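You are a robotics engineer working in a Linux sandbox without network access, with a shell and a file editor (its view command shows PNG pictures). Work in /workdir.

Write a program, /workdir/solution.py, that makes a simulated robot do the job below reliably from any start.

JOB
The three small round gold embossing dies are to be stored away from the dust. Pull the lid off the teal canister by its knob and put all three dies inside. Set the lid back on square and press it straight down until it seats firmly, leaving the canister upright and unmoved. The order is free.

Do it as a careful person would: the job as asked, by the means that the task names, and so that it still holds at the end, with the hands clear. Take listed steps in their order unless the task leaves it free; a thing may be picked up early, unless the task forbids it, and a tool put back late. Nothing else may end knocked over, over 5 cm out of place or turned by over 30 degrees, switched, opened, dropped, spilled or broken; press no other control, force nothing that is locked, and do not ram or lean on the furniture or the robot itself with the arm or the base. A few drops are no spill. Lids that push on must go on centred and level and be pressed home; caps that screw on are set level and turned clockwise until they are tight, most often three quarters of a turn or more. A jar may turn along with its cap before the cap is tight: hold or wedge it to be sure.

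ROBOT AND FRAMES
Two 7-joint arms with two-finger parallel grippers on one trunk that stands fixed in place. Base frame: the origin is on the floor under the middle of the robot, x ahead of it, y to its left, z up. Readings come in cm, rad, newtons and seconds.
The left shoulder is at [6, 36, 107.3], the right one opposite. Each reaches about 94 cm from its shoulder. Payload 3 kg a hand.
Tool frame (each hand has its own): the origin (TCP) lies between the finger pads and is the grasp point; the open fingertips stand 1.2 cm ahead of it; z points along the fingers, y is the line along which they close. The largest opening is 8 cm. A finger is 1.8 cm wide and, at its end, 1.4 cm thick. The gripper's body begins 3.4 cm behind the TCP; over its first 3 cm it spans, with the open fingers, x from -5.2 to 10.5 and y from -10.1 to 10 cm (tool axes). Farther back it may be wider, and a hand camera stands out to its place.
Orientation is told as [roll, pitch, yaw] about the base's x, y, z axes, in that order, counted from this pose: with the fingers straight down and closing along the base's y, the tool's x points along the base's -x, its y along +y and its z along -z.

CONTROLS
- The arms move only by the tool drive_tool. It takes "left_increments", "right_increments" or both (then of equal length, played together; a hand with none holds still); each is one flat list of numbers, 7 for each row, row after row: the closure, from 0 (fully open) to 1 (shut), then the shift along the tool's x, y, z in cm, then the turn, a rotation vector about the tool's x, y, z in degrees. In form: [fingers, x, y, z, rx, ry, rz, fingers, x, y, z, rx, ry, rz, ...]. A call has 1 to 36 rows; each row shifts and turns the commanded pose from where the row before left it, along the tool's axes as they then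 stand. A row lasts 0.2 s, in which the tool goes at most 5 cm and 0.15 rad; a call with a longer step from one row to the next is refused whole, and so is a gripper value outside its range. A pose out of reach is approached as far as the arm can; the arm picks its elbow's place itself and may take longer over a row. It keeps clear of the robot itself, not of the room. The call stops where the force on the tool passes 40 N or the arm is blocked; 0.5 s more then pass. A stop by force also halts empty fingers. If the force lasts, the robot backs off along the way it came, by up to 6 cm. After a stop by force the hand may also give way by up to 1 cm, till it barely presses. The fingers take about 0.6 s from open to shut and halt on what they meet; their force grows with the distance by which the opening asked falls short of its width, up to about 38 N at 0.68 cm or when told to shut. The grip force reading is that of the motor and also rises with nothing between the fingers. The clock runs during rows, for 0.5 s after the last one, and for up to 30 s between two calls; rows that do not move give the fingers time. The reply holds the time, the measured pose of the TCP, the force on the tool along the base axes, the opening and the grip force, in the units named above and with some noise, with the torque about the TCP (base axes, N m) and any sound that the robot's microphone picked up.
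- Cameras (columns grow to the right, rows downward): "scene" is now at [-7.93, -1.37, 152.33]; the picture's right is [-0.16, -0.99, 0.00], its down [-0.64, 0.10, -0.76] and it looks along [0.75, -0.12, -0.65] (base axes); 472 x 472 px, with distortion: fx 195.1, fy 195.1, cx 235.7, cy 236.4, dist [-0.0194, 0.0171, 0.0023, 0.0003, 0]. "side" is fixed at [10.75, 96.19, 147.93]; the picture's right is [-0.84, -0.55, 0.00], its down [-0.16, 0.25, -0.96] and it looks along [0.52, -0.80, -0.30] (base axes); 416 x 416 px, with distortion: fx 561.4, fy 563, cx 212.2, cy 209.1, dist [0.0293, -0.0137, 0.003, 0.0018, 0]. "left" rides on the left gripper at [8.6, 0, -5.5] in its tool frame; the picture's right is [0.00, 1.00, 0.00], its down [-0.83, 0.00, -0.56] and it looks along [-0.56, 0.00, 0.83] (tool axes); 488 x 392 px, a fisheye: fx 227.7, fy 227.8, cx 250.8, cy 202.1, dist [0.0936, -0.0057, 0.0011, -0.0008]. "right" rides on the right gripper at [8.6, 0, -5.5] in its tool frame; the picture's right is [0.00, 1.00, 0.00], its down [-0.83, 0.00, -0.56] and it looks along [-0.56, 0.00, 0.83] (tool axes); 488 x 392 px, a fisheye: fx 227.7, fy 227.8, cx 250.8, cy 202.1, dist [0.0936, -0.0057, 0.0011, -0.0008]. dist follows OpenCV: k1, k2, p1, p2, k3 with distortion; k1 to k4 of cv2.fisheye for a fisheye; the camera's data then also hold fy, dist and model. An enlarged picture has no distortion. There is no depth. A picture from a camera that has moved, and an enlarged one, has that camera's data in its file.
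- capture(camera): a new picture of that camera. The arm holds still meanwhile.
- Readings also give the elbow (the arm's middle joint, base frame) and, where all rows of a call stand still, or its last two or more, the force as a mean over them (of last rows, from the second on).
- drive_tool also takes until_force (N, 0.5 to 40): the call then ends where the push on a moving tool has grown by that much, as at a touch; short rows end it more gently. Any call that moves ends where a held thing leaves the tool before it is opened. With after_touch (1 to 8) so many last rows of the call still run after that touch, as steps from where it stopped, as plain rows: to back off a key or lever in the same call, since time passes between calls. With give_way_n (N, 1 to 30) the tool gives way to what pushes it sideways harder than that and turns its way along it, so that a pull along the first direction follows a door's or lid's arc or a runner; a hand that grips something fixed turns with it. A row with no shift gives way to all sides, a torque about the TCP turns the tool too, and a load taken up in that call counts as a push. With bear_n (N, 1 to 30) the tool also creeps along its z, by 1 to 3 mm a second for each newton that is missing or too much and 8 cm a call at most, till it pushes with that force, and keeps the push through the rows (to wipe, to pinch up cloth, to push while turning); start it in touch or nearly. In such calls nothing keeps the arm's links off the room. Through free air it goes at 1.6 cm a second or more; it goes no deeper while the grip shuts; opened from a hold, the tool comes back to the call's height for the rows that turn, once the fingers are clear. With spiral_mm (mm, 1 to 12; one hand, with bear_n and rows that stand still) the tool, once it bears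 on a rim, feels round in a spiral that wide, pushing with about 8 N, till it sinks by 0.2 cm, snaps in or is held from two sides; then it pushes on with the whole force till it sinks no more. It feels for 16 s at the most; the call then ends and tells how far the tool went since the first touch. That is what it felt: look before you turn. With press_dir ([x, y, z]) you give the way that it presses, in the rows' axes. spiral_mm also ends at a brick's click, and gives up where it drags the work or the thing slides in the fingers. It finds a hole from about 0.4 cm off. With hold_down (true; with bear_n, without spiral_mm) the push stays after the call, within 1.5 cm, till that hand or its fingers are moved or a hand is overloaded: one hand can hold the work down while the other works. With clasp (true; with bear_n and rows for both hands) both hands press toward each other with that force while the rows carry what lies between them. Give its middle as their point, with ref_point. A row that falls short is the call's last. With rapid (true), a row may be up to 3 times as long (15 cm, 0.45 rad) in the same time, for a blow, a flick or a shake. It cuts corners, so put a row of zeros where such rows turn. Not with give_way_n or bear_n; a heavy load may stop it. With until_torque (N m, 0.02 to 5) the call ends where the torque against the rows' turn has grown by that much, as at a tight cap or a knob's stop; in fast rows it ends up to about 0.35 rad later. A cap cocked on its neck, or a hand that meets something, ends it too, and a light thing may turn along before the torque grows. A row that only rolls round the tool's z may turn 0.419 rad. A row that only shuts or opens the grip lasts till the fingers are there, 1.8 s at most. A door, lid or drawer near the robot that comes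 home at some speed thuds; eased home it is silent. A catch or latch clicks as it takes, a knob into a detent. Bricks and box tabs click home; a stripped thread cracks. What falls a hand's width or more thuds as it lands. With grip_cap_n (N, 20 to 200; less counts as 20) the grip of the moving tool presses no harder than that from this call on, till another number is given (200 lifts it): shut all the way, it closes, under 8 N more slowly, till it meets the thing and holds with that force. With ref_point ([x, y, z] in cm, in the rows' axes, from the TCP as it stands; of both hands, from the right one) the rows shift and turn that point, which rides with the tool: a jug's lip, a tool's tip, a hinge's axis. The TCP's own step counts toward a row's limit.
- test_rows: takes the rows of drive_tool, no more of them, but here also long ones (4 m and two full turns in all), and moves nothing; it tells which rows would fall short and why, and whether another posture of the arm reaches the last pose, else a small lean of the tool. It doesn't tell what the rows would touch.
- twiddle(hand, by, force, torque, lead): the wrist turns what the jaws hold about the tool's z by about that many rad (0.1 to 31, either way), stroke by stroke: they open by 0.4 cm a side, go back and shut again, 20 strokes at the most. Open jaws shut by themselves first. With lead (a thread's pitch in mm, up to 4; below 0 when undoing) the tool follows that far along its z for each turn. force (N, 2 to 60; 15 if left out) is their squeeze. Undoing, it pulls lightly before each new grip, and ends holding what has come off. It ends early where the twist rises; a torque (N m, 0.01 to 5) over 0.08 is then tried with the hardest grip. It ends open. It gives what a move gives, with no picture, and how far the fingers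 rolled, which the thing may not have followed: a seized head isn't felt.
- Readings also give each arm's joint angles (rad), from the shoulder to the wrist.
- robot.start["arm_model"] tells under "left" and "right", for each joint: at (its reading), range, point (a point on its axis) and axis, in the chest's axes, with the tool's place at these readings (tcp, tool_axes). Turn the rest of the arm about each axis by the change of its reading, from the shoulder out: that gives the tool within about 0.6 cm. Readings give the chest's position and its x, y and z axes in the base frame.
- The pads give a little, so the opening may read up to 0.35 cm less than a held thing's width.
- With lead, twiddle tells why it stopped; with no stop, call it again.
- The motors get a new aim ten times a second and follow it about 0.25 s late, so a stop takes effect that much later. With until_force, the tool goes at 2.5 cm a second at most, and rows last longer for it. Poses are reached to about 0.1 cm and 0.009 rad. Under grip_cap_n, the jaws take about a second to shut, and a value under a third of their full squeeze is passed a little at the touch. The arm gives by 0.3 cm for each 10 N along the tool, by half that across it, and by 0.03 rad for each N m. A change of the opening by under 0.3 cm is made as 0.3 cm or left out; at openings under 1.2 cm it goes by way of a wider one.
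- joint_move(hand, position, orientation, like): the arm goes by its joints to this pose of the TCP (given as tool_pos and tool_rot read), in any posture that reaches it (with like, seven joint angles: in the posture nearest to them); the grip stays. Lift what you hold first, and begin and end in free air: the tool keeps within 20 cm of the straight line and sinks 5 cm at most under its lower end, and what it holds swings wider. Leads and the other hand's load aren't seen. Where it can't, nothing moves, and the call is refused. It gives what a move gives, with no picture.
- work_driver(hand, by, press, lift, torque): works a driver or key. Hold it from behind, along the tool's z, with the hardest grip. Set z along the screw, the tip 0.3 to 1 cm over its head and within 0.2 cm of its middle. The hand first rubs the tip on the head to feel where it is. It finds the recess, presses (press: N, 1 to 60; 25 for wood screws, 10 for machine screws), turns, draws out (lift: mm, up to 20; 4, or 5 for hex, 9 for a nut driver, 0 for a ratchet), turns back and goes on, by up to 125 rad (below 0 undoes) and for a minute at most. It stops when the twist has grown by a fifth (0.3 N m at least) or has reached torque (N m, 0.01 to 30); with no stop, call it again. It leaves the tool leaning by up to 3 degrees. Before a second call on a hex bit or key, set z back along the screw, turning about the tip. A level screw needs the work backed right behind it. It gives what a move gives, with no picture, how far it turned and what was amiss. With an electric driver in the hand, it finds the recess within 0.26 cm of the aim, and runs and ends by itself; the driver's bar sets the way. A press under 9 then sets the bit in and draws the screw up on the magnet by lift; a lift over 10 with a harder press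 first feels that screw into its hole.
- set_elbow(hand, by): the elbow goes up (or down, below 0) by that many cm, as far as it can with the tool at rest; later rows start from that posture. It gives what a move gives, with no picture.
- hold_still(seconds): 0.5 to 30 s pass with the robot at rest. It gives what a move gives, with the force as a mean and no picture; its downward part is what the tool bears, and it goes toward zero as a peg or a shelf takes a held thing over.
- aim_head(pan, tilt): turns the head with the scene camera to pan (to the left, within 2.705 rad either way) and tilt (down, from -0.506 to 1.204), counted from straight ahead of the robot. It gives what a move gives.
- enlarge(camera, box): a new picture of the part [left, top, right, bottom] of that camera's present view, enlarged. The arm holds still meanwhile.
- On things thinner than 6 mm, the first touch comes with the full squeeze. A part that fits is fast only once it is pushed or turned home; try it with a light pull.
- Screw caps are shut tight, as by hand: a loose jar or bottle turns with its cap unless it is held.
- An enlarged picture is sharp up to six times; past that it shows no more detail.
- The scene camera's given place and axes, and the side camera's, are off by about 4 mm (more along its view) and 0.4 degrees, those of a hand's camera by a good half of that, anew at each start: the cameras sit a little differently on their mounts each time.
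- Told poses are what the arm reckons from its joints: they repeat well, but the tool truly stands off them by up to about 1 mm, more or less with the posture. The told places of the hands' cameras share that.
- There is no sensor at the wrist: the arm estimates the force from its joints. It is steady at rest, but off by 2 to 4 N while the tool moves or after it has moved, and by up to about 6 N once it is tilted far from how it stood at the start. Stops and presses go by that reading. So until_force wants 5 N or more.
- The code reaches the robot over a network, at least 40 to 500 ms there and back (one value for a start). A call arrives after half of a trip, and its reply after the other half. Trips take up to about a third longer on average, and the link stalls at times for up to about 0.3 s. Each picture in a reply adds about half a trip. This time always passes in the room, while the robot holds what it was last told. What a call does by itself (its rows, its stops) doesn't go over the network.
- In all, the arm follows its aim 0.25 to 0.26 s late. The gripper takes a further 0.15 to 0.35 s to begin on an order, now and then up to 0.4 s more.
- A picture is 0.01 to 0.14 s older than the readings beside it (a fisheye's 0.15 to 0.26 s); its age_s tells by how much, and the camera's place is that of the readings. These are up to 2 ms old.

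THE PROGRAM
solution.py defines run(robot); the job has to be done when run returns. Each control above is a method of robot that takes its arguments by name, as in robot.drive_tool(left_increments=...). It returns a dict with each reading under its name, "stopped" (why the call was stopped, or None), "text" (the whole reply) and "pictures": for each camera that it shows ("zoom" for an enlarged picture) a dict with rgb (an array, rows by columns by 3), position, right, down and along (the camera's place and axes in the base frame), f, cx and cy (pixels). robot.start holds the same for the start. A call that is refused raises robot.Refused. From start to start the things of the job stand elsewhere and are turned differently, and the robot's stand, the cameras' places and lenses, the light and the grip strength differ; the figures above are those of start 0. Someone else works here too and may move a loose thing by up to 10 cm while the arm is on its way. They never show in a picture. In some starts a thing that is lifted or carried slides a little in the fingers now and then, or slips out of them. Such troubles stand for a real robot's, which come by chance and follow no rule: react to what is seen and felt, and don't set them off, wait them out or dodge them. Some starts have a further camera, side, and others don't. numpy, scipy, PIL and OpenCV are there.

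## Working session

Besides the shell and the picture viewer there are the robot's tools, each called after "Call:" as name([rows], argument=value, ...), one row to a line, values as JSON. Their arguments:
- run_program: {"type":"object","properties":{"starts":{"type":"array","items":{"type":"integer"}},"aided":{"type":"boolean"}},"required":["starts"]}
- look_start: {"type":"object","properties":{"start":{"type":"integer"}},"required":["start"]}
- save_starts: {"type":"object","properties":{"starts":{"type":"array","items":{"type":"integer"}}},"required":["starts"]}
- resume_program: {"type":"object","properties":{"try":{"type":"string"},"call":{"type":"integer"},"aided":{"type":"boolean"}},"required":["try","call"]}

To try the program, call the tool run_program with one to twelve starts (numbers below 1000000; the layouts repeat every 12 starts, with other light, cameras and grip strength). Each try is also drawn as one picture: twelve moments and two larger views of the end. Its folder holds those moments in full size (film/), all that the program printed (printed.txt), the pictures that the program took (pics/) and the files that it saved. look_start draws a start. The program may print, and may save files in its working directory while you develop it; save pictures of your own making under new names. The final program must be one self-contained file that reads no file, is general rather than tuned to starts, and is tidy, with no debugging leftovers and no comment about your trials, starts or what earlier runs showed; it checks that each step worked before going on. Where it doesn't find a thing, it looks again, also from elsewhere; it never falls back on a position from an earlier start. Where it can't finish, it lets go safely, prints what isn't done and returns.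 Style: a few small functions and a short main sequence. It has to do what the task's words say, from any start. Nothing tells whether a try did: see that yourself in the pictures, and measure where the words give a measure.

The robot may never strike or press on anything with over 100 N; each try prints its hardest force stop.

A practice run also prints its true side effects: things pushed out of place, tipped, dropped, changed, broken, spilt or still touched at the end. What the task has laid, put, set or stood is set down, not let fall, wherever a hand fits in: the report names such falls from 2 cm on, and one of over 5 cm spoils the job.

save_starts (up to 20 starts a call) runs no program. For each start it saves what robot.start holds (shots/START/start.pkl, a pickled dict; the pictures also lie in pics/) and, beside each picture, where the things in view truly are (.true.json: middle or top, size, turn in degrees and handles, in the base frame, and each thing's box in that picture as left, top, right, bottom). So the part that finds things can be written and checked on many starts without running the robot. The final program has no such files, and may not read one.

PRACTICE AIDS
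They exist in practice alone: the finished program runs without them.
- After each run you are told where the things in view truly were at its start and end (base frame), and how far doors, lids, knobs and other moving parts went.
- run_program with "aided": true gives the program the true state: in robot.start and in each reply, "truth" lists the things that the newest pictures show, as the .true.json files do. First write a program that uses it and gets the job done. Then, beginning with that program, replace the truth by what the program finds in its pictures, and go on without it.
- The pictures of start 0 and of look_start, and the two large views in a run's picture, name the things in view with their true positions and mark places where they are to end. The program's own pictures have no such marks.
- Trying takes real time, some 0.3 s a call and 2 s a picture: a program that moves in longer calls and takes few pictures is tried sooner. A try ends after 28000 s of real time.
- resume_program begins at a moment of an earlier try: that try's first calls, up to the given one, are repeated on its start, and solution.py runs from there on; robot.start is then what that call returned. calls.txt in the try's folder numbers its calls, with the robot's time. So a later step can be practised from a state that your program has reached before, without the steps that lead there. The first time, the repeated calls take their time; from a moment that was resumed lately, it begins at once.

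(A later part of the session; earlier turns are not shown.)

View /workdir/v/a.png

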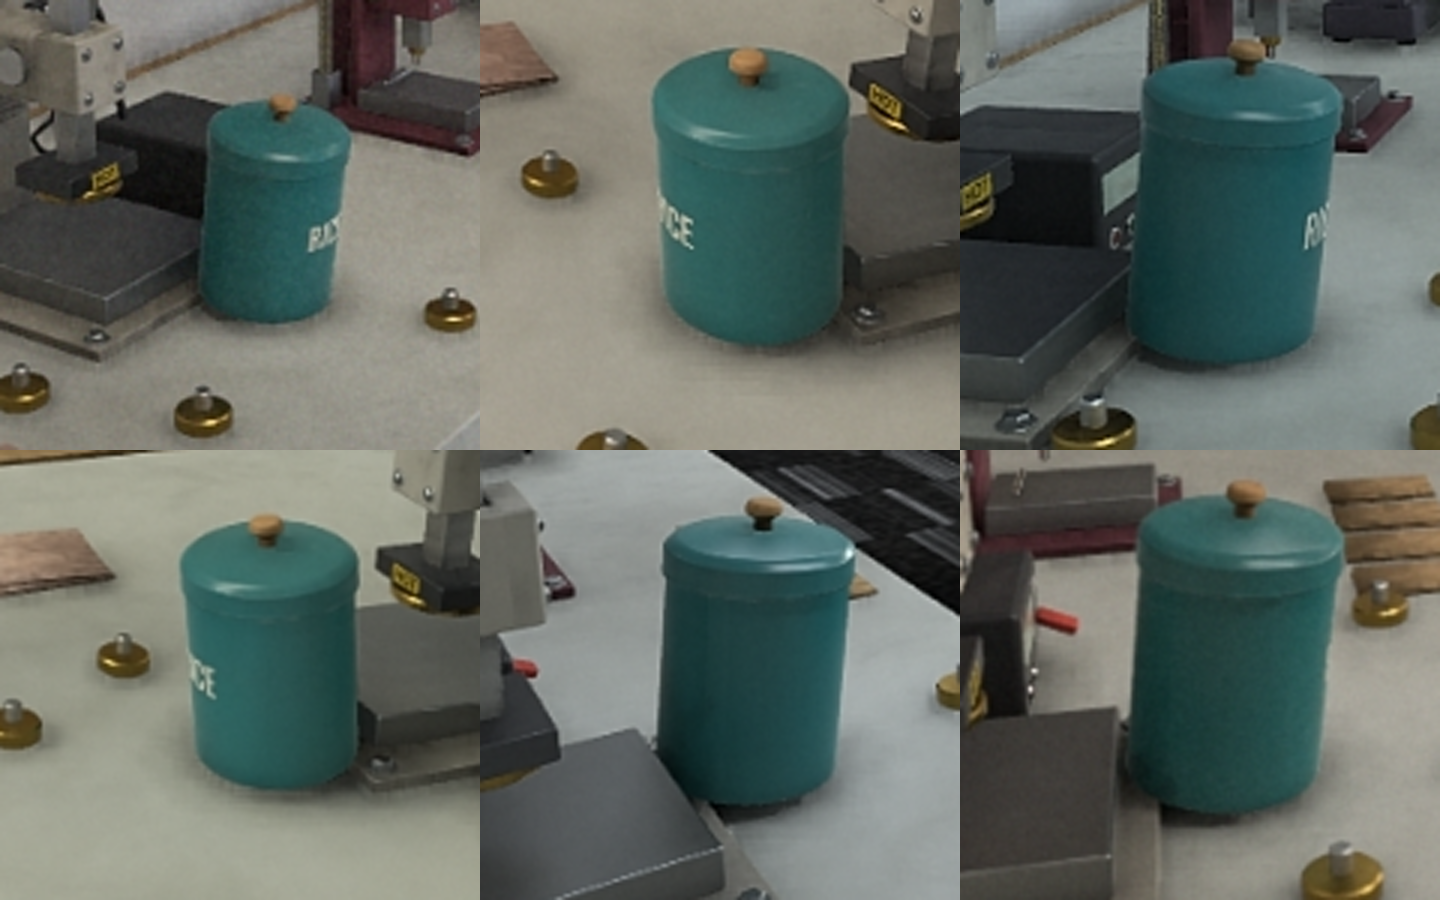

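View /workdir/v/all_right.png

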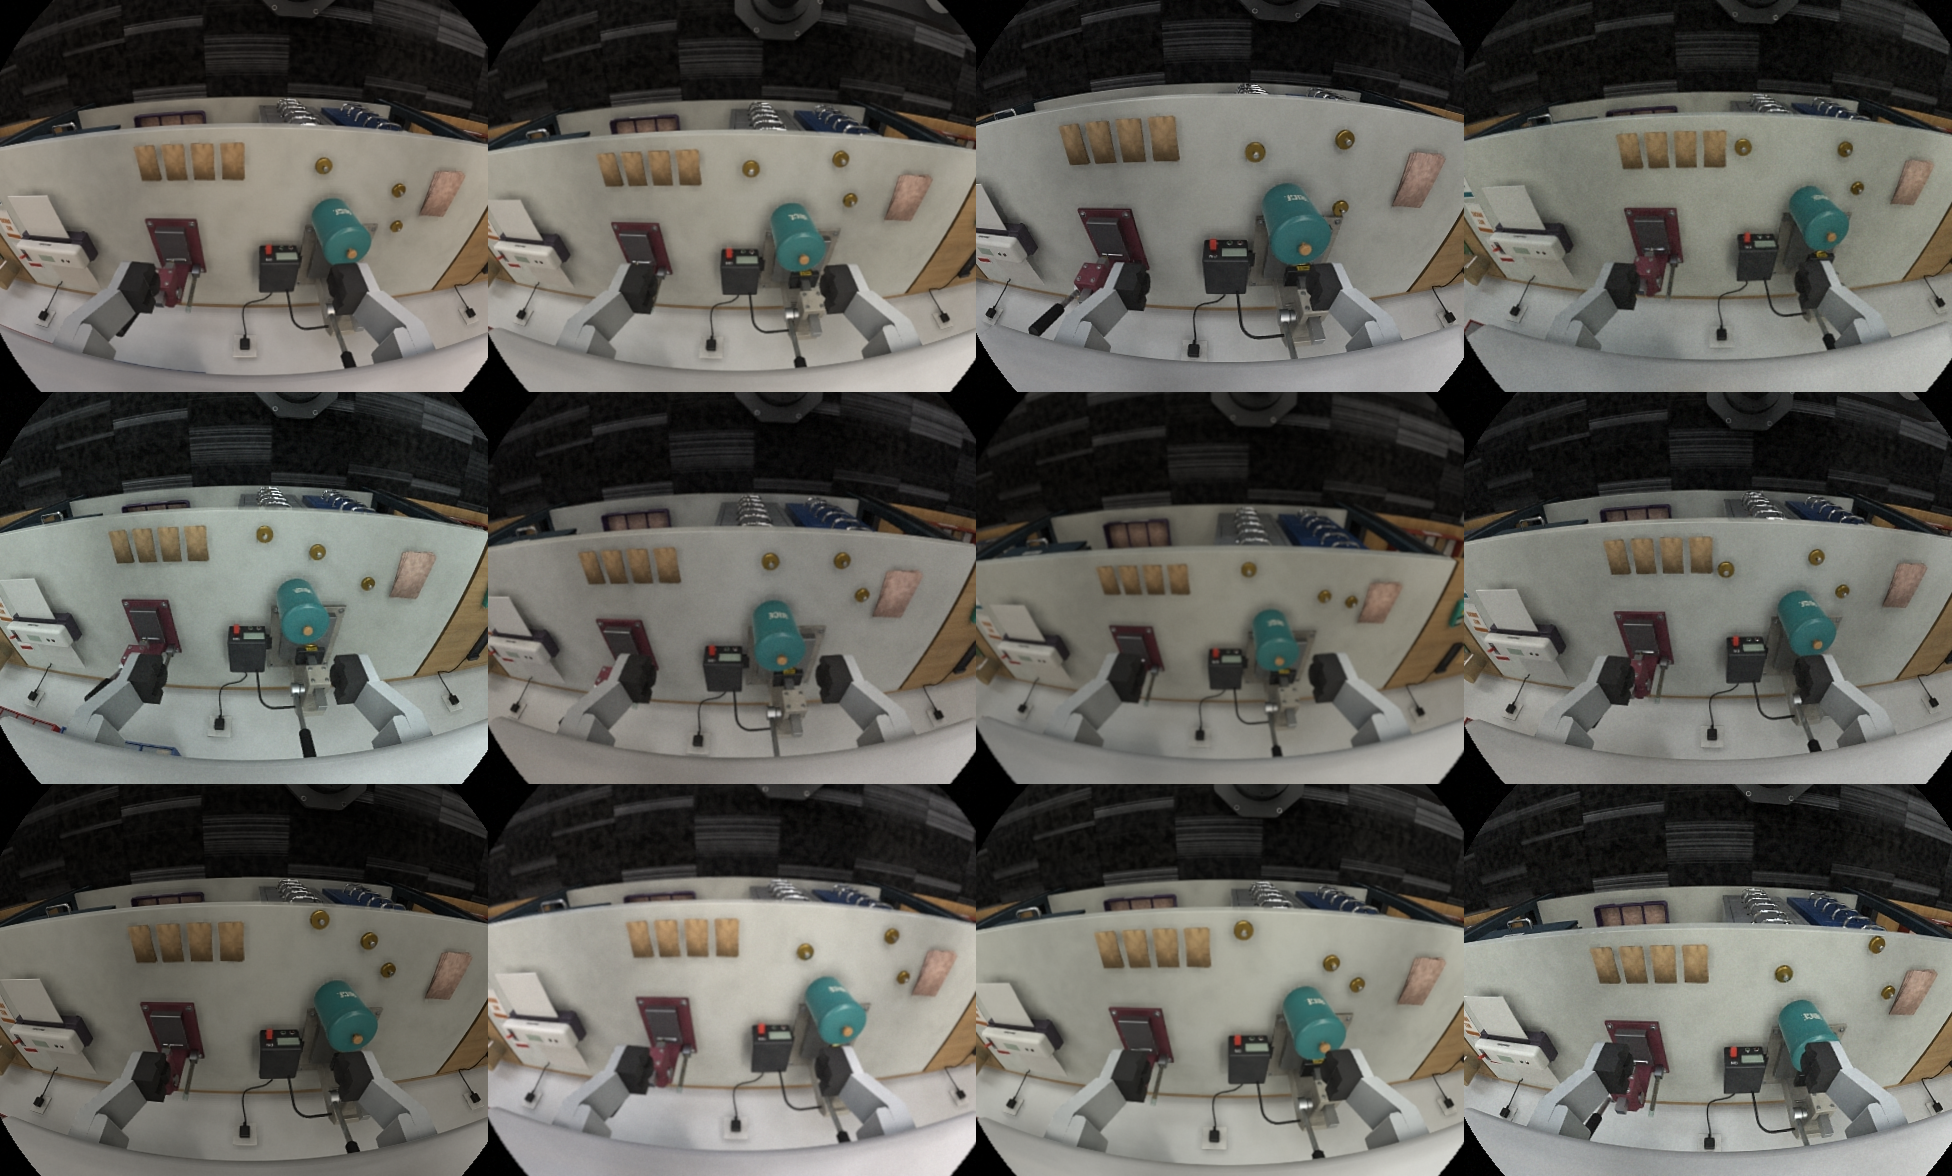

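```bash
cd /workdir; cat > kin.py <<'E'
import numpy as np, pickle
from scipy.spatial.transform import Rotation as Rot
from scipy.optimize import least_squares
DOWN=np.diag([-1.,1,-1])
def fk(m,q,chest=np.array([0,0,107.3])):
    R=np.eye(3); t=np.zeros(3); pts=[]
    for a,p,d in zip(m['axis'],m['point'],np.array(q)-m['at']):
        p=np.array(p); pts.append(R@p+t+chest)
        r=Rot.from_rotvec(np.array(a)/np.linalg.norm(a)*d).as_matrix()
        t=t+R@(p-r@p); R=R@r
    return R@m['tcp']+t+chest, R@np.array(m['tool_axes']).T, pts
def ik(m,p,R,q0=None):
    q0=np.array(m['at']) if q0 is None else q0
    lo,hi=np.array(m['range']).T
    def res(q):
        a,b,_=fk(m,q); return np.r_[a-p,30*Rot.from_matrix(b@R.T).as_rotvec(),0.01*(q-q0)]
    s=least_squares(res,q0,bounds=(lo,hi)); return s.x,np.linalg.norm(s.fun[:6])
def ori(yaw,lean): return Rot.from_euler('yz',[-lean,yaw],degrees=True).as_matrix()@DOWN
if __name__=='__main__':
    d=pickle.load(open('shots/0/start.pkl','rb'))
    for hand,p in [('right',[81.1,-1.8,106.5]),('left',[81.1,-1.8,106.5]),('right',[80.5,-1.8,111.5]),('left',[87.5,20.9,92]),('left',[87.5,20.9,100]),('right',[75.2,22.5,92]),('right',[82,-1.8,101]),('left',[82,-1.8,101]),('left',[77,-16.8,101]),('left',[57.6,-23.7,92])]:
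        m=d['arm_model'][hand]
        sh=np.array([6,36 if hand=='left' else -36])
        az=np.degrees(np.arctan2(p[1]-sh[1],p[0]-sh[0]))
        for yaw in (0,az):
            print(hand,p,round(yaw),[ (l,)+tuple(np.round([e,q[3]],2)) for l in (0,7,15,20,25,30,40) for q,e in [ik(m,np.array(p),ori(yaw,l))]].__repr__().replace('np.float64',''))
E
python3 kin.py
```

```text
right [81.1, -1.8, 106.5] 0 [(0, (3.56), (0.47)), (7, (1.6), (0.47)), (15, (0.0), (0.75)), (20, (0.0), (0.98)), (25, (0.0), (1.12)), (30, (0.0), (1.23)), (40, (0.0), (1.39))]
right [81.1, -1.8, 106.5] 24 [(0, (3.56), (0.47)), (7, (1.41), (0.47)), (15, (0.0), (0.84)), (20, (0.0), (1.04)), (25, (0.0), (1.19)), (30, (0.0), (1.3)), (40, (0.0), (1.47))]
left [81.1, -1.8, 106.5] 0 [(0, (4.77), (0.47)), (7, (2.86), (0.47)), (15, (0.72), (0.47)), (20, (0.0), (0.74)), (25, (0.0), (0.96)), (30, (0.0), (1.1)), (40, (0.0), (1.28))]
left [81.1, -1.8, 106.5] -27 [(0, (4.77), (0.47)), (7, (2.63), (0.47)), (15, (0.24), (0.47)), (20, (0.0), (0.87)), (25, (0.0), (1.06)), (30, (0.0), (1.19)), (40, (0.0), (1.37))]
right [80.5, -1.8, 111.5] 0 [(0, (4.3), (0.47)), (7, (2.33), (0.47)), (15, (0.11), (0.47)), (20, (0.0), (0.88)), (25, (0.0), (1.05)), (30, (0.0), (1.18)), (40, (0.0), (1.36))]
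right [80.5, -1.8, 111.5] 25 [(0, (4.3), (0.47)), (7, (2.13), (0.47)), (15, (0.0), (0.67)), (20, (0.0), (0.96)), (25, (0.0), (1.13)), (30, (0.0), (1.26)), (40, (0.0), (1.44))]
left [87.5, 20.9, 92] 0 [(0, (1.92), (0.47)), (7, (0.0), (0.6)), (15, (0.0), (1.03)), (20, (0.0), (1.16)), (25, (0.0), (1.27)), (30, (0.0), (1.35)), (40, (0.0), (1.47))]
left [87.5, 20.9, 92] -10 [(0, (1.92), (0.47)), (7, (0.0), (0.61)), (15, (0.0), (1.04)), (20, (0.0), (1.17)), (25, (0.0), (1.28)), (30, (0.0), (1.36)), (40, (0.0), (1.48))]
left [87.5, 20.9, 100] 0 [(0, (2.71), (0.47)), (7, (0.62), (0.47)), (15, (0.0), (0.95)), (20, (0.0), (1.11)), (25, (0.0), (1.23)), (30, (0.0), (1.33)), (40, (0.0), (1.47))]
left [87.5, 20.9, 100] -10 [(0, (2.71), (0.47)), (7, (0.59), (0.47)), (15, (0.0), (0.96)), (20, (0.0), (1.12)), (25, (0.0), (1.24)), (30, (0.0), (1.34)), (40, (0.0), (1.48))]
right [75.2, 22.5, 92] 0 [(0, (8.3), (0.47)), (7, (6.8), (0.47)), (15, (5.18), (0.47)), (20, (4.23), (0.47)), (25, (3.33), (0.47)), (30, (2.5), (0.47)), (40, (1.07), (0.47))]
right [75.2, 22.5, 92] 40 [(0, (8.3), (0.47)), (7, (6.33), (0.47)), (15, (4.19), (0.47)), (20, (2.94), (0.47)), (25, (1.76), (0.47)), (30, (0.67), (0.47)), (40, (0.0), (0.83))]
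right [82, -1.8, 101] 0 [(0, (3.22), (0.47)), (7, (1.29), (0.47)), (15, (0.0), (0.81)), (20, (0.0), (1.0)), (25, (0.0), (1.14)), (30, (0.0), (1.24)), (40, (0.0), (1.38))]
right [82, -1.8, 101] 24 [(0, (3.22), (0.47)), (7, (1.1), (0.47)), (15, (0.0), (0.88)), (20, (0.0), (1.07)), (25, (0.0), (1.2)), (30, (0.0), (1.3)), (40, (0.0), (1.45))]
left [82, -1.8, 101] 0 [(0, (4.45), (0.47)), (7, (2.56), (0.47)), (15, (0.47), (0.47)), (20, (0.0), (0.79)), (25, (0.0), (0.98)), (30, (0.0), (1.1)), (40, (0.0), (1.27))]
left [82, -1.8, 101] -26 [(0, (4.45), (0.47)), (7, (2.34), (0.47)), (15, (0.0), (0.49)), (20, (0.0), (0.9)), (25, (0.0), (1.07)), (30, (0.0), (1.19)), (40, (0.0), (1.36))]
left [77, -16.8, 101] 0 [(0, (7.35), (0.47)), (7, (5.68), (0.47)), (15, (3.85), (0.47)), (20, (2.76), (0.47)), (25, (1.71), (0.47)), (30, (0.71), (0.47)), (40, (0.0), (0.82))]
left [77, -16.8, 101] -37 [(0, (7.34), (0.47)), (7, (5.27), (0.47)), (15, (2.99), (0.47)), (20, (1.62), (0.47)), (25, (0.3), (0.47)), (30, (0.0), (0.81)), (40, (0.0), (1.08))]
left [57.6, -23.7, 92] 0 [(0, (0.0), (0.89)), (7, (0.0), (1.07)), (15, (0.0), (1.22)), (20, (0.0), (1.29)), (25, (0.0), (1.34)), (30, (0.0), (1.39)), (40, (0.0), (1.44))]
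left [57.6, -23.7, 92] -49 [(0, (0.0), (0.89)), (7, (0.0), (1.15)), (15, (0.0), (1.35)), (20, (0.0), (1.44)), (25, (0.0), (1.52)), (30, (0.0), (1.58)), (40, (0.0), (1.68))]
```

```bash
cd /workdir; cat > lib0.py <<'E'
import numpy as np, cv2, pickle
from scipy.spatial.transform import Rotation as Rot
DOWN=np.diag([-1.,1,-1])
def ori(yaw,lean): return Rot.from_euler('yz',[-lean,yaw],degrees=True).as_matrix()@DOWN
class Bot:
    def __init__(s,robot):
        s.r=robot; s.last=robot.start; s.grip={h:(0. if robot.start[h+'_grip_width']>7.9 else 1.) for h in('left','right')}; s.n=0
    def pose(s,h):
        return np.array(s.last[h+'_tool_pos'],float), Rot.from_euler('xyz',s.last[h+'_tool_rot']).as_matrix()@DOWN
    def note(s,h,tag=''):
        l=s.last
        print(f"[{tag}] t={l['t']} {h} p={l[h+'_tool_pos']} r={np.round(np.degrees(l[h+'_tool_rot']),1).tolist()} F={l[h+'_wrist_force']} T={l[h+'_wrist_torque']} w={l[h+'_grip_width']} g={l[h+'_finger_force']} q={l[h+'_joint angles']} stop={l['stopped']}")
        extra=[x for x in l['text'].split('\n') if not x.startswith(('t:','left_','right_','chest','head'))]
        if extra: print('    ',extra)
    def truth(s,names=('canister','lid','embossing die')):
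        for t in s.last.get('truth',[]) if not isinstance(s.last.get('truth'),dict) else s.last['truth']['things']:
            if t['name'] in names: print('     T',t['name'],t['centre'],t['yaw'],t['tilt'],t['foot_top_z'],t.get('handles',''))
    def drive(s,h,rows,tag='',**k):
        for i in range(0,len(rows),36):
            s.last=s.r.drive_tool(**{h+'_increments':[float(x) for r in rows[i:i+36] for x in r]},**k)
            if s.last['stopped']: break
        s.note(h,tag); return s.last
    def move(s,h,p,R=None,step=3.,turn=0.1,grip=None,tag='',**k):
        p0,R0=s.pose(h); R=R0 if R is None else R
        if grip is not None: s.grip[h]=grip
        rv=Rot.from_matrix(R0.T@R).as_rotvec(); d=np.array(p)-p0
        n=int(max(1,np.ceil(np.linalg.norm(d)/step),np.ceil(np.linalg.norm(rv)/turn)))
        rows=[[s.grip[h],*((R0@Rot.from_rotvec(rv*i/n).as_matrix()).T@d/n),*np.degrees(rv/n)] for i in range(n)]
        return s.drive(h,rows,tag,**k)
    def jaws(s,h,g,n=4,**k):
        s.grip[h]=g; return s.drive(h,[[g,0,0,0,0,0,0]]*n,'jaws',**k)
    def cap(s,cam):
        r=s.r.capture(camera=cam); s.last={**s.last,**r}; return r['pictures'][cam]
    def zoom(s,cam,box):
        r=s.r.enlarge(camera=cam,box=[int(b) for b in box]); s.last={**s.last,**r}; return r['pictures']['zoom']
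def project(c,P):
    P=np.atleast_2d(P)-c['position']; X=np.stack([P@c['right'],P@c['down'],P@c['along']],-1)
    d=c.get('dist'); K=np.array([[c['f'],0,c['cx']],[0,c.get('fy',c['f']),c['cy']],[0,0,1.]])
    if c.get('model')=='fisheye':
        r=np.hypot(X[:,0],X[:,1])+1e-12; th=np.arctan2(r,X[:,2]); td=th*(1+d[0]*th**2+d[1]*th**4+d[2]*th**6+d[3]*th**8)
        return np.stack([K[0,0]*td*X[:,0]/r+K[0,2],K[1,1]*td*X[:,1]/r+K[1,2]],-1)
    return cv2.projectPoints(X,np.zeros(3),np.zeros(3),K,np.zeros(5) if d is None else np.array(d,float))[0][:,0]
def box_at(c,P,half):
    u,v=project(c,P)[0]; h,w=c['rgb'].shape[:2]
    u=np.clip(u,half,w-half); v=np.clip(v,half,h-half)
    return [u-half,v-half,u+half,v+half]
E
cat lib0.py > solution.py; cat >> solution.py <<'E'
def run(robot):
    b=Bot(robot)
    print(type(robot.start['truth']), list(robot.start.keys()))
    T=robot.start['truth']; T=T['things'] if isinstance(T,dict) else T
    lid=[t for t in T if t['name']=='lid'][0]; k=np.array(lid['handles'][0])
    c=robot.start['pictures']['side']
    z=b.zoom('side',box_at(c,k-[0,0,7],70)); print({a:(v if a!='rgb' else v.shape) for a,v in z.items()})
    R=ori(0,7); ax=-R[:,2]
    b.move('right',k+ax*14+[-3,0,0],R,tag='above'); print(b.last['pictures'].keys()); b.truth()
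    c=b.cap('right'); z=b.zoom('right',box_at(c,k,80)); print({a:(v if a!='rgb' else v.shape) for a,v in z.items()})
    b.move('right',k+ax*5,R,grip=0.4,tag='near')
    c=b.cap('right'); z=b.zoom('right',box_at(c,k,120))
    b.move('right',k+ax*0.3,R,step=1,tag='at',until_force=8)
    c=b.cap('right'); z=b.zoom('right',box_at(c,k,120))
    b.zoom('side',box_at(robot.start['pictures']['side'],k-[0,0,2],45))
    b.jaws('right',1.); b.cap('right'); b.truth()
    for i in range(8):
        p,_=b.pose('right')
        b.drive('right',[[1,0,0,-.2,0,0,0]]*2+[[1,0,0,0,0,0,0]]*3,'pull'); b.cap('side'); b.truth(('canister','lid'))
    b.zoom('side',box_at(robot.start['pictures']['side'],k-[0,0,5],80))
E
```

```text
(no output)
```

Call:
run_program(starts=[1], aided=true)

```text
start 1: the program ran to its end; ended at 25 s after 30 calls; force stops 0; side effects: canister/cap is still touched; picture: runs/002_start1/film.png
truly, at the start (base frame, cm): canister middle [72.2, -6.8, 97.3], turned -90.0 degrees; embossing die middle [66.6, 9.0, 91.3], turned 174.0 degrees; embossing die middle [58.1, -17.6, 91.3], turned -106.0 degrees; embossing die middle [55.1, 3.4, 91.3], turned -151.0 degrees; lid middle [71.3, -6.8, 104.8], turned -90.0 degrees; gift card board middle [66.0, 28.0, 91.0], turned -95.0 degrees; gift card board middle [66.0, 28.0, 90.7], turned -90.0 degrees; gift card board middle [66.0, 27.7, 90.4], turned -87.0 degrees; gift card board middle [66.0, 27.8, 90.1], turned -86.0 degrees; hot embosser lever middle [88.4, -7.2, 119.3], turned to -0.0 degrees (shut 0.0, open 90.0)
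truly, at the end (base frame, cm): canister middle [72.2, -6.8, 97.3], turned -90.0 degrees; embossing die middle [66.6, 9.0, 91.3], turned 174.0 degrees; embossing die middle [58.1, -17.6, 91.3], turned -106.0 degrees; embossing die middle [55.1, 3.4, 91.3], turned -151.0 degrees; lid middle [70.9, -6.9, 108.0], turned -90.0 degrees; hot embosser ram middle [88.0, -2.0, 102.6], slid to -0.0 (shut -0.2, open 4.1); hot embosser lever middle [88.4, -7.2, 119.3], turned to -0.0 degrees (shut 0.0, open 90.0); hot embosser switch middle [82.7, -23.0, 93.2], turned to -0.0 degrees (shut 0.0, open 48.0); blank tag middle [58.0, -32.0, 90.4], turned -92.0 degrees; blank tag middle [58.0, -32.0, 90.1], turned -87.0 degrees; gift card board middle [66.0, 28.0, 91.0], turned -95.0 degrees; gift card board middle [66.0, 28.0, 90.7], turned -90.0 degrees; gift card board middle [66.0, 27.7, 90.4], turned -87.0 degrees; gift card board middle [66.0, 27.8, 90.1], turned -86.0 degrees; blank tag middle [58.0, -38.8, 90.4], turned -91.0 degrees; blank tag middle [58.0, -38.8, 90.1], turned -92.0 degrees
truly, parts that move: hot embosser lever turns from 0 (shut) to 90 (open) degrees: -0 at the start, -0 to -0 on the way, -0 at the end; hot embosser ram slides from -2 (shut) to 41 (open) mm: -0 at the start, -0 to -0 on the way, -0 at the end; hot embosser switch turns from 0 (shut) to 48 (open) degrees: -0 at the start, -0 to -0 on the way, -0 at the end; top grey drawer cabinet drawer slides from 0 (shut) to 315 (open) mm: 0 at the start, 0 to 0 on the way, 0 at the end
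 of: [1.571, -4.363]"]
     T canister [72.2, -6.8, 97.3] -90.0 7 [90.0, 104.6] 
     T lid [71.2, -6.8, 105.5] -90.0 7 [102.7, 108.4] [[71.0, -6.9, 107.3]]
[pull] t=15.6 right p=[70.95, -6.81, 107.94] r=[0.1, -7.2, 0.0] F=[0.1, 0.2, -0.7] T=[-0.02, -0.01, 0.0] w=1.91 g=39.6 q=[0.25, 0.457, 0.232, 1.454, -0.173, 1.133, 0.518] stop=None
     ["right joints allow a turn about the tool's z of: [1.571, -4.363]"]
     T canister [72.2, -6.8, 97.3] -90.0 7 [90.0, 104.6] 
     T lid [71.2, -6.9, 105.9] -90.0 7 [103.1, 108.8] [[71.0, -6.9, 107.7]]
[pull] t=17.4 right p=[70.84, -6.86, 108.35] r=[0.1, -7.2, 0.0] F=[-0.2, 0.1, -1.1] T=[-0.07, 0.0, 0.02] w=1.91 g=39.5 q=[0.25, 0.452, 0.234, 1.452, -0.171, 1.14, 0.518] stop=None
     ["right joints allow a turn about the tool's z of: [1.571, -4.363]"]
     T canister [72.2, -6.8, 97.3] -90.0 7 [90.0, 104.6] 
     T lid [71.1, -6.9, 106.4] -90.0 7 [103.5, 109.2] [[70.9, -6.9, 108.1]]
[pull] t=19.2 right p=[70.88, -6.82, 108.69] r=[0.1, -7.2, 0.0] F=[-1.0, 0.4, -1.7] T=[-0.11, -0.08, -0.15] w=1.91 g=39.0 q=[0.251, 0.45, 0.234, 1.443, -0.171, 1.148, 0.517] stop=None
     ["right joints allow a turn about the tool's z of: [1.571, -4.363]"]
     T canister [72.2, -6.8, 97.3] -90.0 7 [90.0, 104.6] 
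     T lid [71.1, -6.8, 106.7] -90.0 7 [103.8, 109.6] [[70.9, -6.9, 108.4]]
[pull] t=21.1 right p=[70.74, -6.84, 109.09] r=[0.1, -7.2, 0.0] F=[-0.6, 0.1, -2.2] T=[0.08, -0.06, -0.19] w=1.91 g=38.8 q=[0.251, 0.445, 0.234, 1.442, -0.169, 1.155, 0.517] stop=None
     ["right joints allow a turn about the tool's z of: [1.571, -4.363]"]
     T canister [72.2, -6.8, 97.3] -90.0 7 [90.0, 104.6] 
     T lid [71.0, -6.9, 107.1] -90.0 7 [104.3, 110.0] [[70.8, -6.9, 108.9]]
[pull] t=22.9 right p=[70.74, -6.83, 109.55] r=[0.1, -7.2, 0.0] F=[-0.1, -0.4, -0.7] T=[0.01, 0.03, -0.17] w=1.91 g=38.8 q=[0.251, 0.443, 0.234, 1.433, -0.168, 1.166, 0.515] stop=None
     ["right joints allow a turn about the tool's z of: [1.571, -4.363]"]
     T canister [72.2, -6.8, 97.3] -90.0 7 [90.0, 104.6] 
     T lid [71.0, -6.9, 107.6] -90.0 7 [104.7, 110.4] [[70.8, -6.9, 109.3]]
[pull] t=24.8 right p=[70.66, -6.85, 109.96] r=[0.1, -7.2, 0.0] F=[0.1, 0.3, -1.3] T=[-0.04, 0.12, 0.05] w=1.91 g=39.3 q=[0.251, 0.438, 0.234, 1.429, -0.168, 1.175, 0.515] stop=None
     ["right joints allow a turn about the tool's z of: [1.571, -4.363]"]
     T canister [72.2, -6.8, 97.3] -90.0 7 [90.0, 104.6] 
     T lid [70.9, -6.9, 108.0] -90.0 7 [105.1, 110.8] [[70.7, -6.9, 109.7]]
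```

```bash
cd /workdir; ls runs/002_start1 runs/002_start1/pics; cut -c1-400 runs/002_start1/printed.txt | head -50; cat runs/002_start1/calls.txt | cut -c1-150
```

```text
runs/002_start1:
calls.txt
film
film.png
pics
printed.txt
solution.py

runs/002_start1/pics:
000_left.json
000_left.png
000_right.json
000_right.png
000_scene.json
000_scene.png
000_side.json
000_side.png
001_zoom.json
001_zoom.png
003_right.json
003_right.png
004_zoom.json
004_zoom.png
006_right.json
006_right.png
007_zoom.json
007_zoom.png
010_right.json
010_right.png
011_zoom.json
011_zoom.png
012_zoom.json
012_zoom.png
015_right.json
015_right.png
017_side.json
017_side.png
019_side.json
019_side.png
022_side.json
022_side.png
024_side.json
024_side.png
026_side.json
026_side.png
029_side.json
029_side.png
031_side.json
031_side.png
033_side.json
033_side.png
034_zoom.json
034_zoom.png
<class 'list'> ['stopped', 'text', 't', 'left_tool_pos', 'left_tool_rot', 'left_wrist_force', 'left_wrist_torque', 'left_grip_width', 'left_finger_force', 'left_joint angles', 'left_elbow', 'right_tool_pos', 'right_tool_rot', 'right_wrist_force', 'right_wrist_torque', 'right_grip_width', 'right_finger_force', 'right_joint angles', 'right_elbow', 'chest position', 'chest axes', 'head pan, tilt', 't
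{'position': array([ 30.19, -66.49, 141.49]), 'right': array([ 0.9468, -0.3217,  0.    ]), 'down': array([-0.127 , -0.3737, -0.9188]), 'along': array([ 0.2956,  0.87  , -0.3947]), 'f': 1350.9, 'cx': -118.4, 'cy': 24.7, 'age_s': 0.128, 'rgb': (416, 416, 3)}
[above] t=2.8 right p=[66.38, -6.69, 120.4] r=[0.0, -6.8, 0.0] F=[-0.4, 0.0, 0.5] T=[0.12, 0.09, 0.04] w=8.0 g=0.0 q=[0.255, 0.309, 0.262, 1.354, -0.138, 1.386, 0.52] stop=None
     ["right joints allow a turn about the tool's z of: [1.571, -4.189]"]
dict_keys([])
     T canister [72.2, -6.8, 97.3] -90.0 7 [90.0, 104.6] 
     T embossing die [66.6, 9.0, 91.3] 174.0 0 [90.0, 92.6] 
     T embossing die [58.1, -17.6, 91.3] -106.0 0 [90.0, 92.6] 
     T embossing die [55.1, 3.4, 91.3] -151.0 0 [90.0, 92.6] 
     T lid [71.3, -6.8, 104.8] -90.0 7 [101.9, 107.6] [[71.1, -6.8, 106.5]]
{'position': array([ 57.18,  -6.7 , 124.79]), 'right': array([3.0e-04, 1.0e+00, 2.2e-03]), 'down': array([ 0.7527, -0.0017,  0.6584]), 'along': array([ 0.6584,  0.0015, -0.7527]), 'f': 643.4, 'cx': 249.7, 'cy': 295.5, 'age_s': 0.204, 'rgb': (488, 488, 3)}
[near] t=4.7 right p=[70.51, -6.88, 111.52] r=[0.1, -7.2, 0.0] F=[-1.0, -0.3, 0.6] T=[0.01, -0.04, -0.02] w=4.81 g=0.1 q=[0.25, 0.431, 0.239, 1.403, -0.166, 1.21, 0.511] stop=None
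     ["right joints allow a turn about the tool's z of: [1.571, -4.363]"]
[at] t=7.6 right p=[71.06, -6.82, 106.72] r=[0.0, -7.2, 0.0] F=[-1.4, -0.6, 2.0] T=[-0.02, -0.2, 0.02] w=4.81 g=0.1 q=[0.25, 0.468, 0.232, 1.47, -0.176, 1.107, 0.522] stop=None
     ["right joints allow a turn about the tool's z of: [1.571, -4.363]"]
[jaws] t=10.1 right p=[71.05, -6.81, 106.75] r=[0.0, -7.2, 0.0] F=[-1.6, -0.4, 2.1] T=[-0.02, -0.18, 0.09] w=1.91 g=39.3 q=[0.25, 0.466, 0.232, 1.47, -0.176, 1.108, 0.522] stop=None
     ["right joints allow a turn about the tool's z of: [1.571, -4.363]"]
     T canister [72.2, -6.8, 97.3] -90.0 7 [89.9, 104.6] 
     T embossing die [66.6, 9.0, 91.3] 174.0 0 [90.0, 92.6] 
     T embossing die [58.1, -17.6, 91.3] -106.0 0 [90.0, 92.6] 
     T embossing die [55.1, 3.4, 91.3] -151.0 0 [90.0, 92.6] 
     T lid [71.3, -6.8, 104.8] -90.0 7 [101.9, 107.6] [[71.1, -6.8, 106.5]]
[pull] t=11.9 right p=[71.06, -6.79, 107.11] r=[0.1, -7.2, 0.0] F=[-0.9, 0.5, -2.4] T=[-0.04, 0.09, -0.08] w=1.91 g=39.0 q=[0.25, 0.464, 0.232, 1.464, -0.175, 1.115, 0.52] stop=None
     ["right joints allow a turn about the tool's z of: [1.571, -4.363]", 'heard: pop']
     T canister [72.2, -6.8, 97.3] -90.0 7 [90.0, 104.6] 
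     T lid [71.3, -6.8, 105.1] -90.0 7 [102.3, 108.0] [[71.1, -6.8, 106.9]]
[pull] t=13.7 right p=[71.01, -6.83, 107.51] r=[0.1, -7.2, 0.0] F=[-0.6, 0.5, -1.6] T=[0.15, -0.11, -0.06] w=1.91 g=38.4 q=[0.25, 0.461, 0.232, 1.459, -0.175, 1.124, 0.52] stop=None
     ["right joints allow a turn about the tool's z of: [1.571, -4.363]"]
     T canister [72.2, -6.8, 97.3] -90.0 7 [90.0, 104.6] 
     T lid [71.2, -6.8, 105.5] -90.0 7 [102.7, 108.4] [[71.0, -6.9, 107.3]]
[pull] t=15.6 right p=[70.95, -6.81, 107.94] r=[0.1, -7.2, 0.0] F=[0.1, 0.2, -0.7] T=[-0.02, -0.01, 0.0] w=1.91 g=39.6 q=[0.25, 0.457, 0.232, 1.454, -0.173, 1.133, 0.518] stop=None
     ["right joints allow a turn about the tool's z of: [1.571, -4.363]"]
     T canister [72.2, -6.8, 97.3] -90.0 7 [90.0, 104.6] 
     T lid [71.2, -6.9, 105.9] -90.0 7 [103.1, 108.8] [[71.0, -6.9, 107.7]]
[pull] t=17.4 right p=[70.84, -6.86, 108.35] r=[0.1, -7.2, 0.0] F=[-0.2, 0.1, -1.1] T=[-0.07, 0.0, 0.02] w=1.91 g=39.5 q=[0.25, 0.452, 0.234, 1.452, -0.171, 1.14, 0.518] stop=None
     ["right joints allow a turn about the tool's z of: [1.571, -4.363]"]
     T canister [72.2, -6.8, 97.3] -90.0 7 [90.0, 104.6] 
     T lid [71.1, -6.9, 106.4] -90.0 7 [103.5, 109.2] [[70.9, -6.9, 108.1]]
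[pull] t=19.2 right p=[70.88, -6.82, 108.69] r=[0.1, -7.2, 0.0] F=[-1.0, 0.4, -1.7] T=[-0.11, -0.08, -0.15] w=1.91 g=39.0 q=[0.251, 0.45, 0.234, 1.443, -0.171, 1.148, 0.517] stop=None
     ["right joints allow a turn about the tool's z of: [1.571, -4.363]"]
     T canister [72.2, -6.8, 97.3] -90.0 7 [90.0, 104.6] 
     T lid [71.1, -6.8, 106.7] -90.0 7 [103.8, 109.6] [[70.9, -6.9, 108.4]]
[pull] t=21.1 right p=[70.74, -6.84, 109.09] r=[0.1, -7.2, 0.0] F=[-0.6, 0.1, -2.2] T=[0.08, -0.06, -0.19] w=1.91 g=38.8 q=[0.251, 0.445, 0.234, 1.442, -0.169, 1.155, 0.517] stop=None
     ["right joints allow a turn about the tool's z of: [1.571, -4.363]"]
     T canister [72.2, -6.8, 97.3] -90.0 7 [90.0, 104.6] 
     T lid [71.0, -6.9, 107.1] -90.0 7 [104.3, 110.0] [[70.8, -6.9, 108.9]]
[pull] t=22.9 right p=[70.74, -6.83, 109.55] r=[0.1, -7.2, 0.0] F=[-0.1, -0.4, -0.7] T=[0.01, 0.03, -0.17] w=1.91 g=38.8 q=[0.251, 0.443, 0.234, 1.433, -0.168, 1.166, 0.515] stop=None
     ["right joints allow a turn about the tool's z of: [1.571, -4.363]"]
     T canister [72.2, -6.8, 97.3] -90.0 7 [90.0, 104.6] 
     T lid [71.0, -6.9, 107.6] -90.0 7 [104.7, 110.4] [[70.8, -6.9, 109.3]]
1 0.1 s enlarge
2 2.8 s drive_tool
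3 3.0 s capture
4 3.2 s enlarge
5 4.7 s drive_tool
6 4.8 s capture
7 5.0 s enlarge
8 7.6 s drive_tool
9 7.8 s capture
10 8.0 s enlarge
11 8.2 s enlarge
12 10.1 s drive_tool
13 10.2 s capture
14 11.9 s drive_tool
15 12.0 s capture
16 13.7 s drive_tool
17 13.9 s capture
18 15.6 s drive_tool
19 15.7 s capture
20 17.4 s drive_tool
21 17.5 s capture
22 19.2 s drive_tool
23 19.4 s capture
24 21.1 s drive_tool
25 21.2 s capture
26 22.9 s drive_tool
27 23.0 s capture
28 24.8 s drive_tool
29 25.0 s capture
30 25.2 s enlarge
```

View /workdir/runs/002_start1/film.png

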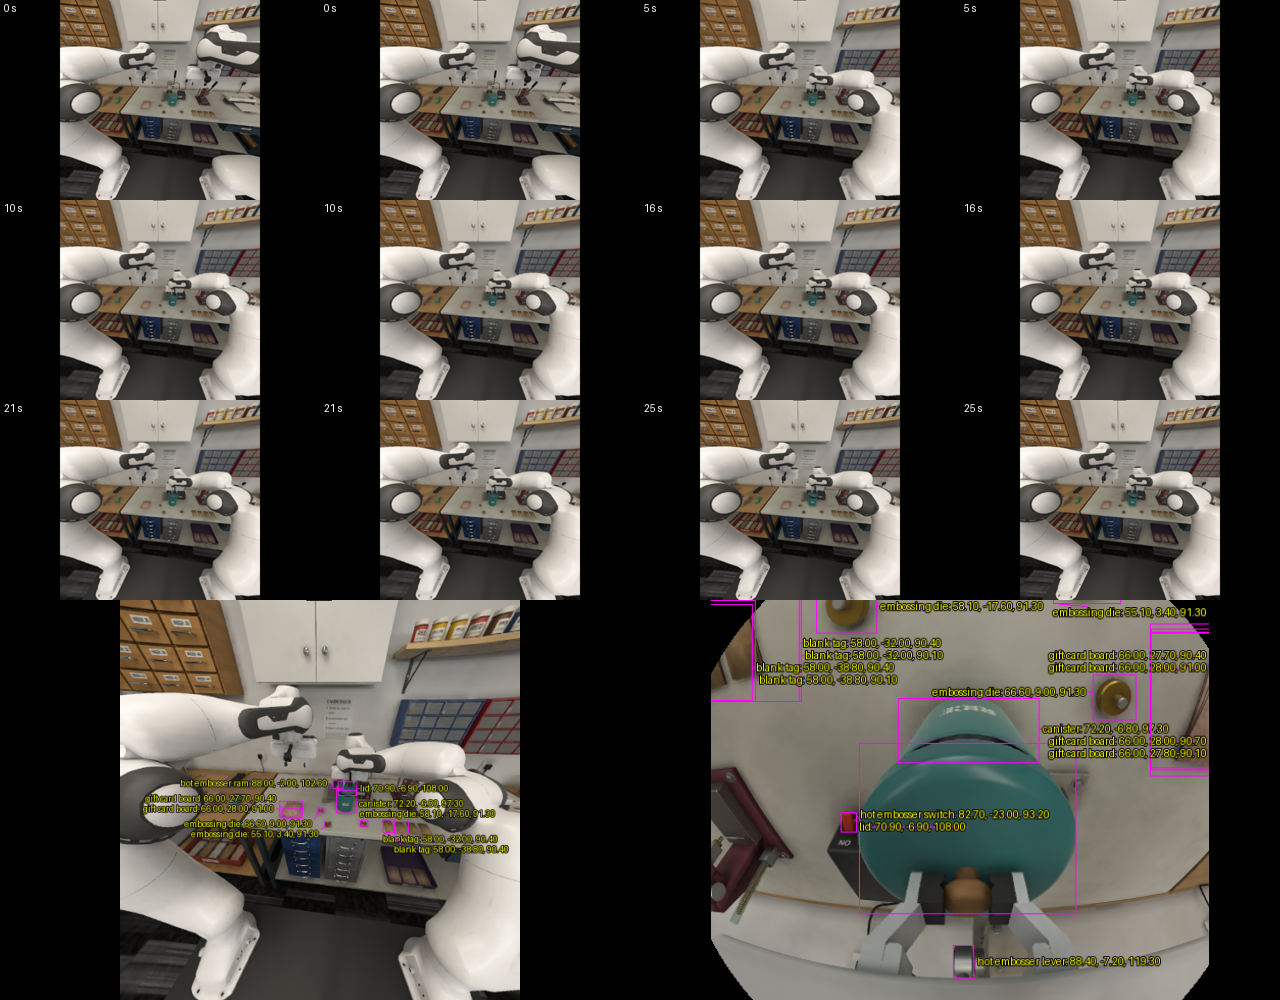

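```bash
cd /workdir; cat > tile.py <<'E'
import cv2,sys,numpy as np
def tile(ims,out,cols=3,size=None):
    if size: ims=[cv2.resize(i,None,fx=size/max(i.shape[:2]),fy=size/max(i.shape[:2]),interpolation=cv2.INTER_AREA) for i in ims]
    h=max(i.shape[0] for i in ims); w=max(i.shape[1] for i in ims)
    ims=[cv2.copyMakeBorder(i,0,h-i.shape[0],0,w-i.shape[1],0) for i in ims]
    while len(ims)%cols: ims.append(np.zeros_like(ims[0]))
    cv2.imwrite(out,np.vstack([np.hstack(ims[i:i+cols]) for i in range(0,len(ims),cols)]))
if __name__=='__main__':
    out,cols,size=sys.argv[1],int(sys.argv[2]),int(sys.argv[3])
    ims=[]
    for f in sys.argv[4:]:
        i=cv2.imread(f); cv2.putText(i,f.split('/')[-1][:-4],(3,16),0,.55,(0,255,255),1); ims.append(i)
    tile(ims,out,cols,size or None)
E
python3 tile.py v/a.png 3 0 runs/002_start1/pics/*zoom.png; cat runs/002_start1/pics/004_zoom.json
```

```text
{"position": [57.18, -6.7, 124.79], "right": [0.0003, 1.0, 0.0022], "down": [0.7527, -0.0017, 0.6584], "along": [0.6584, 0.0015, -0.7527], "f": 643.4, "cx": 249.7, "cy": 295.5, "age_s": 0.204}
```

View /workdir/v/a.png

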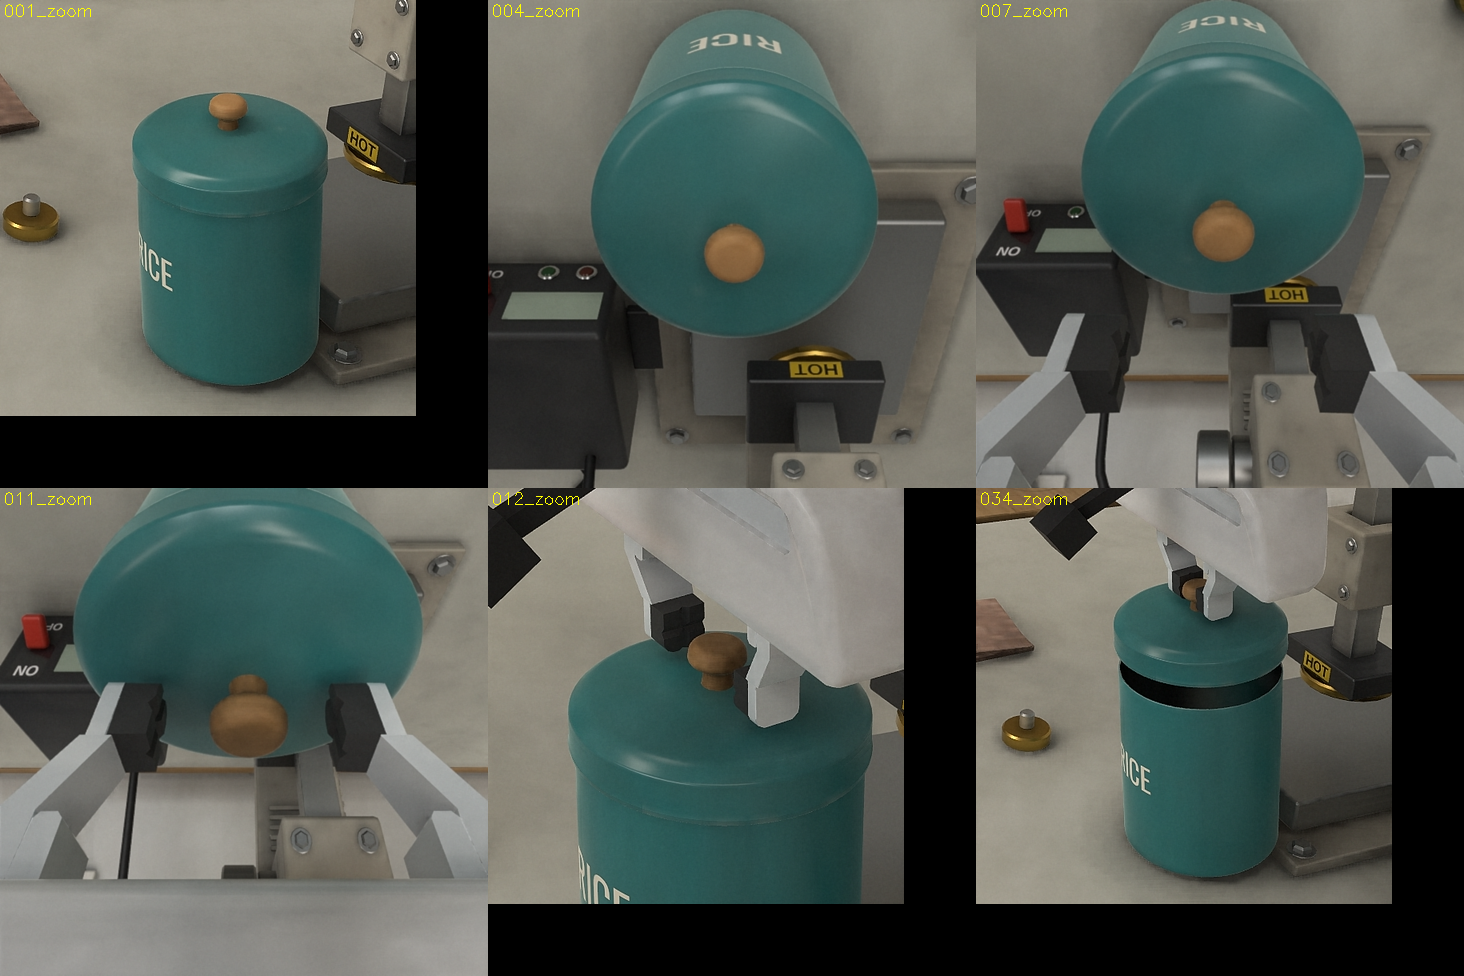

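```bash
cd /workdir; sed -i "s/if not x.startswith(('t:','left_','right_','chest','head'))/if not x.startswith(('t:','left_','right_','chest','head','left joints','right joints'))/; s/ q={l\[h+'_joint angles'\]}/ q4={l[h+'_joint angles'][3]}/" lib0.py; cat lib0.py > solution.py; cat >> solution.py <<'E'
def run(robot):
    b=Bot(robot)
    R=ori(0,7.1); ax=-R[:,2]
    p0,R0=b.pose('right'); seat=np.array([71.05,-6.81,106.75])
    b.move('right',p0+ax*6,R0); b.move('right',[58,-38,116],R0)
    rim=np.array([72.2,-6.8,97.3])+ax*6.75
    b.move('left',rim+ax*12+[6,0,0],ori(0,0)) if False else None
    b.move('left',rim+ax*10,R,tag='look'); c=b.cap('left'); b.zoom('left',box_at(c,rim,120))
    for d,dz in (([55.1,3.4],2.6),([66.6,9.0],2.6)):
        b.move('left',[*d,115],ori(0,0),grip=0.5)
        Rd=ori(0 if d[0]<60 else -60,0)
        b.move('left',[*d,100],Rd); c=b.cap('left'); b.zoom('left',box_at(c,[*d,91],60))
        b.move('left',[*d,90+dz],Rd,step=1.5)
        b.jaws('left',1.); c=b.cap('left'); b.zoom('left',box_at(c,[*d,91],90)); s=b.cap('side'); b.zoom('side',box_at(s,[*d,93],40))
        b.move('left',[*d,112],Rd); c=b.cap('left');b.truth()
        b.move('left',rim+ax*8,R); b.move('left',rim-ax*2.8,R,step=1,until_force=8,tag='in')
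        b.cap('left'); b.truth(); s=b.cap('side'); b.zoom('side',box_at(s,rim,70))
        b.jaws('left',0.6); b.move('left',rim+ax*10,R); b.cap('left'); b.truth()
        b.move('left',rim+ax*12+[3,0,0],ori(0,-8)); c=b.cap('left'); b.zoom('left',box_at(c,rim,120))
    b.move('left',[55,25,120],ori(0,0))
    b.move('right',seat+ax*8,R0); b.cap('right'); b.truth()
    b.move('right',seat+ax*2.5,R0)
    for i in range(9):
        b.move('right',seat+ax*(2.1-.35*i),R0,tag='down'); b.cap('right'); b.truth(('canister','lid'))
    b.jaws('right',0.4); b.move('right',seat+ax*10,R0); b.cap('right'); b.truth()
E
```

```text
(no output)
```

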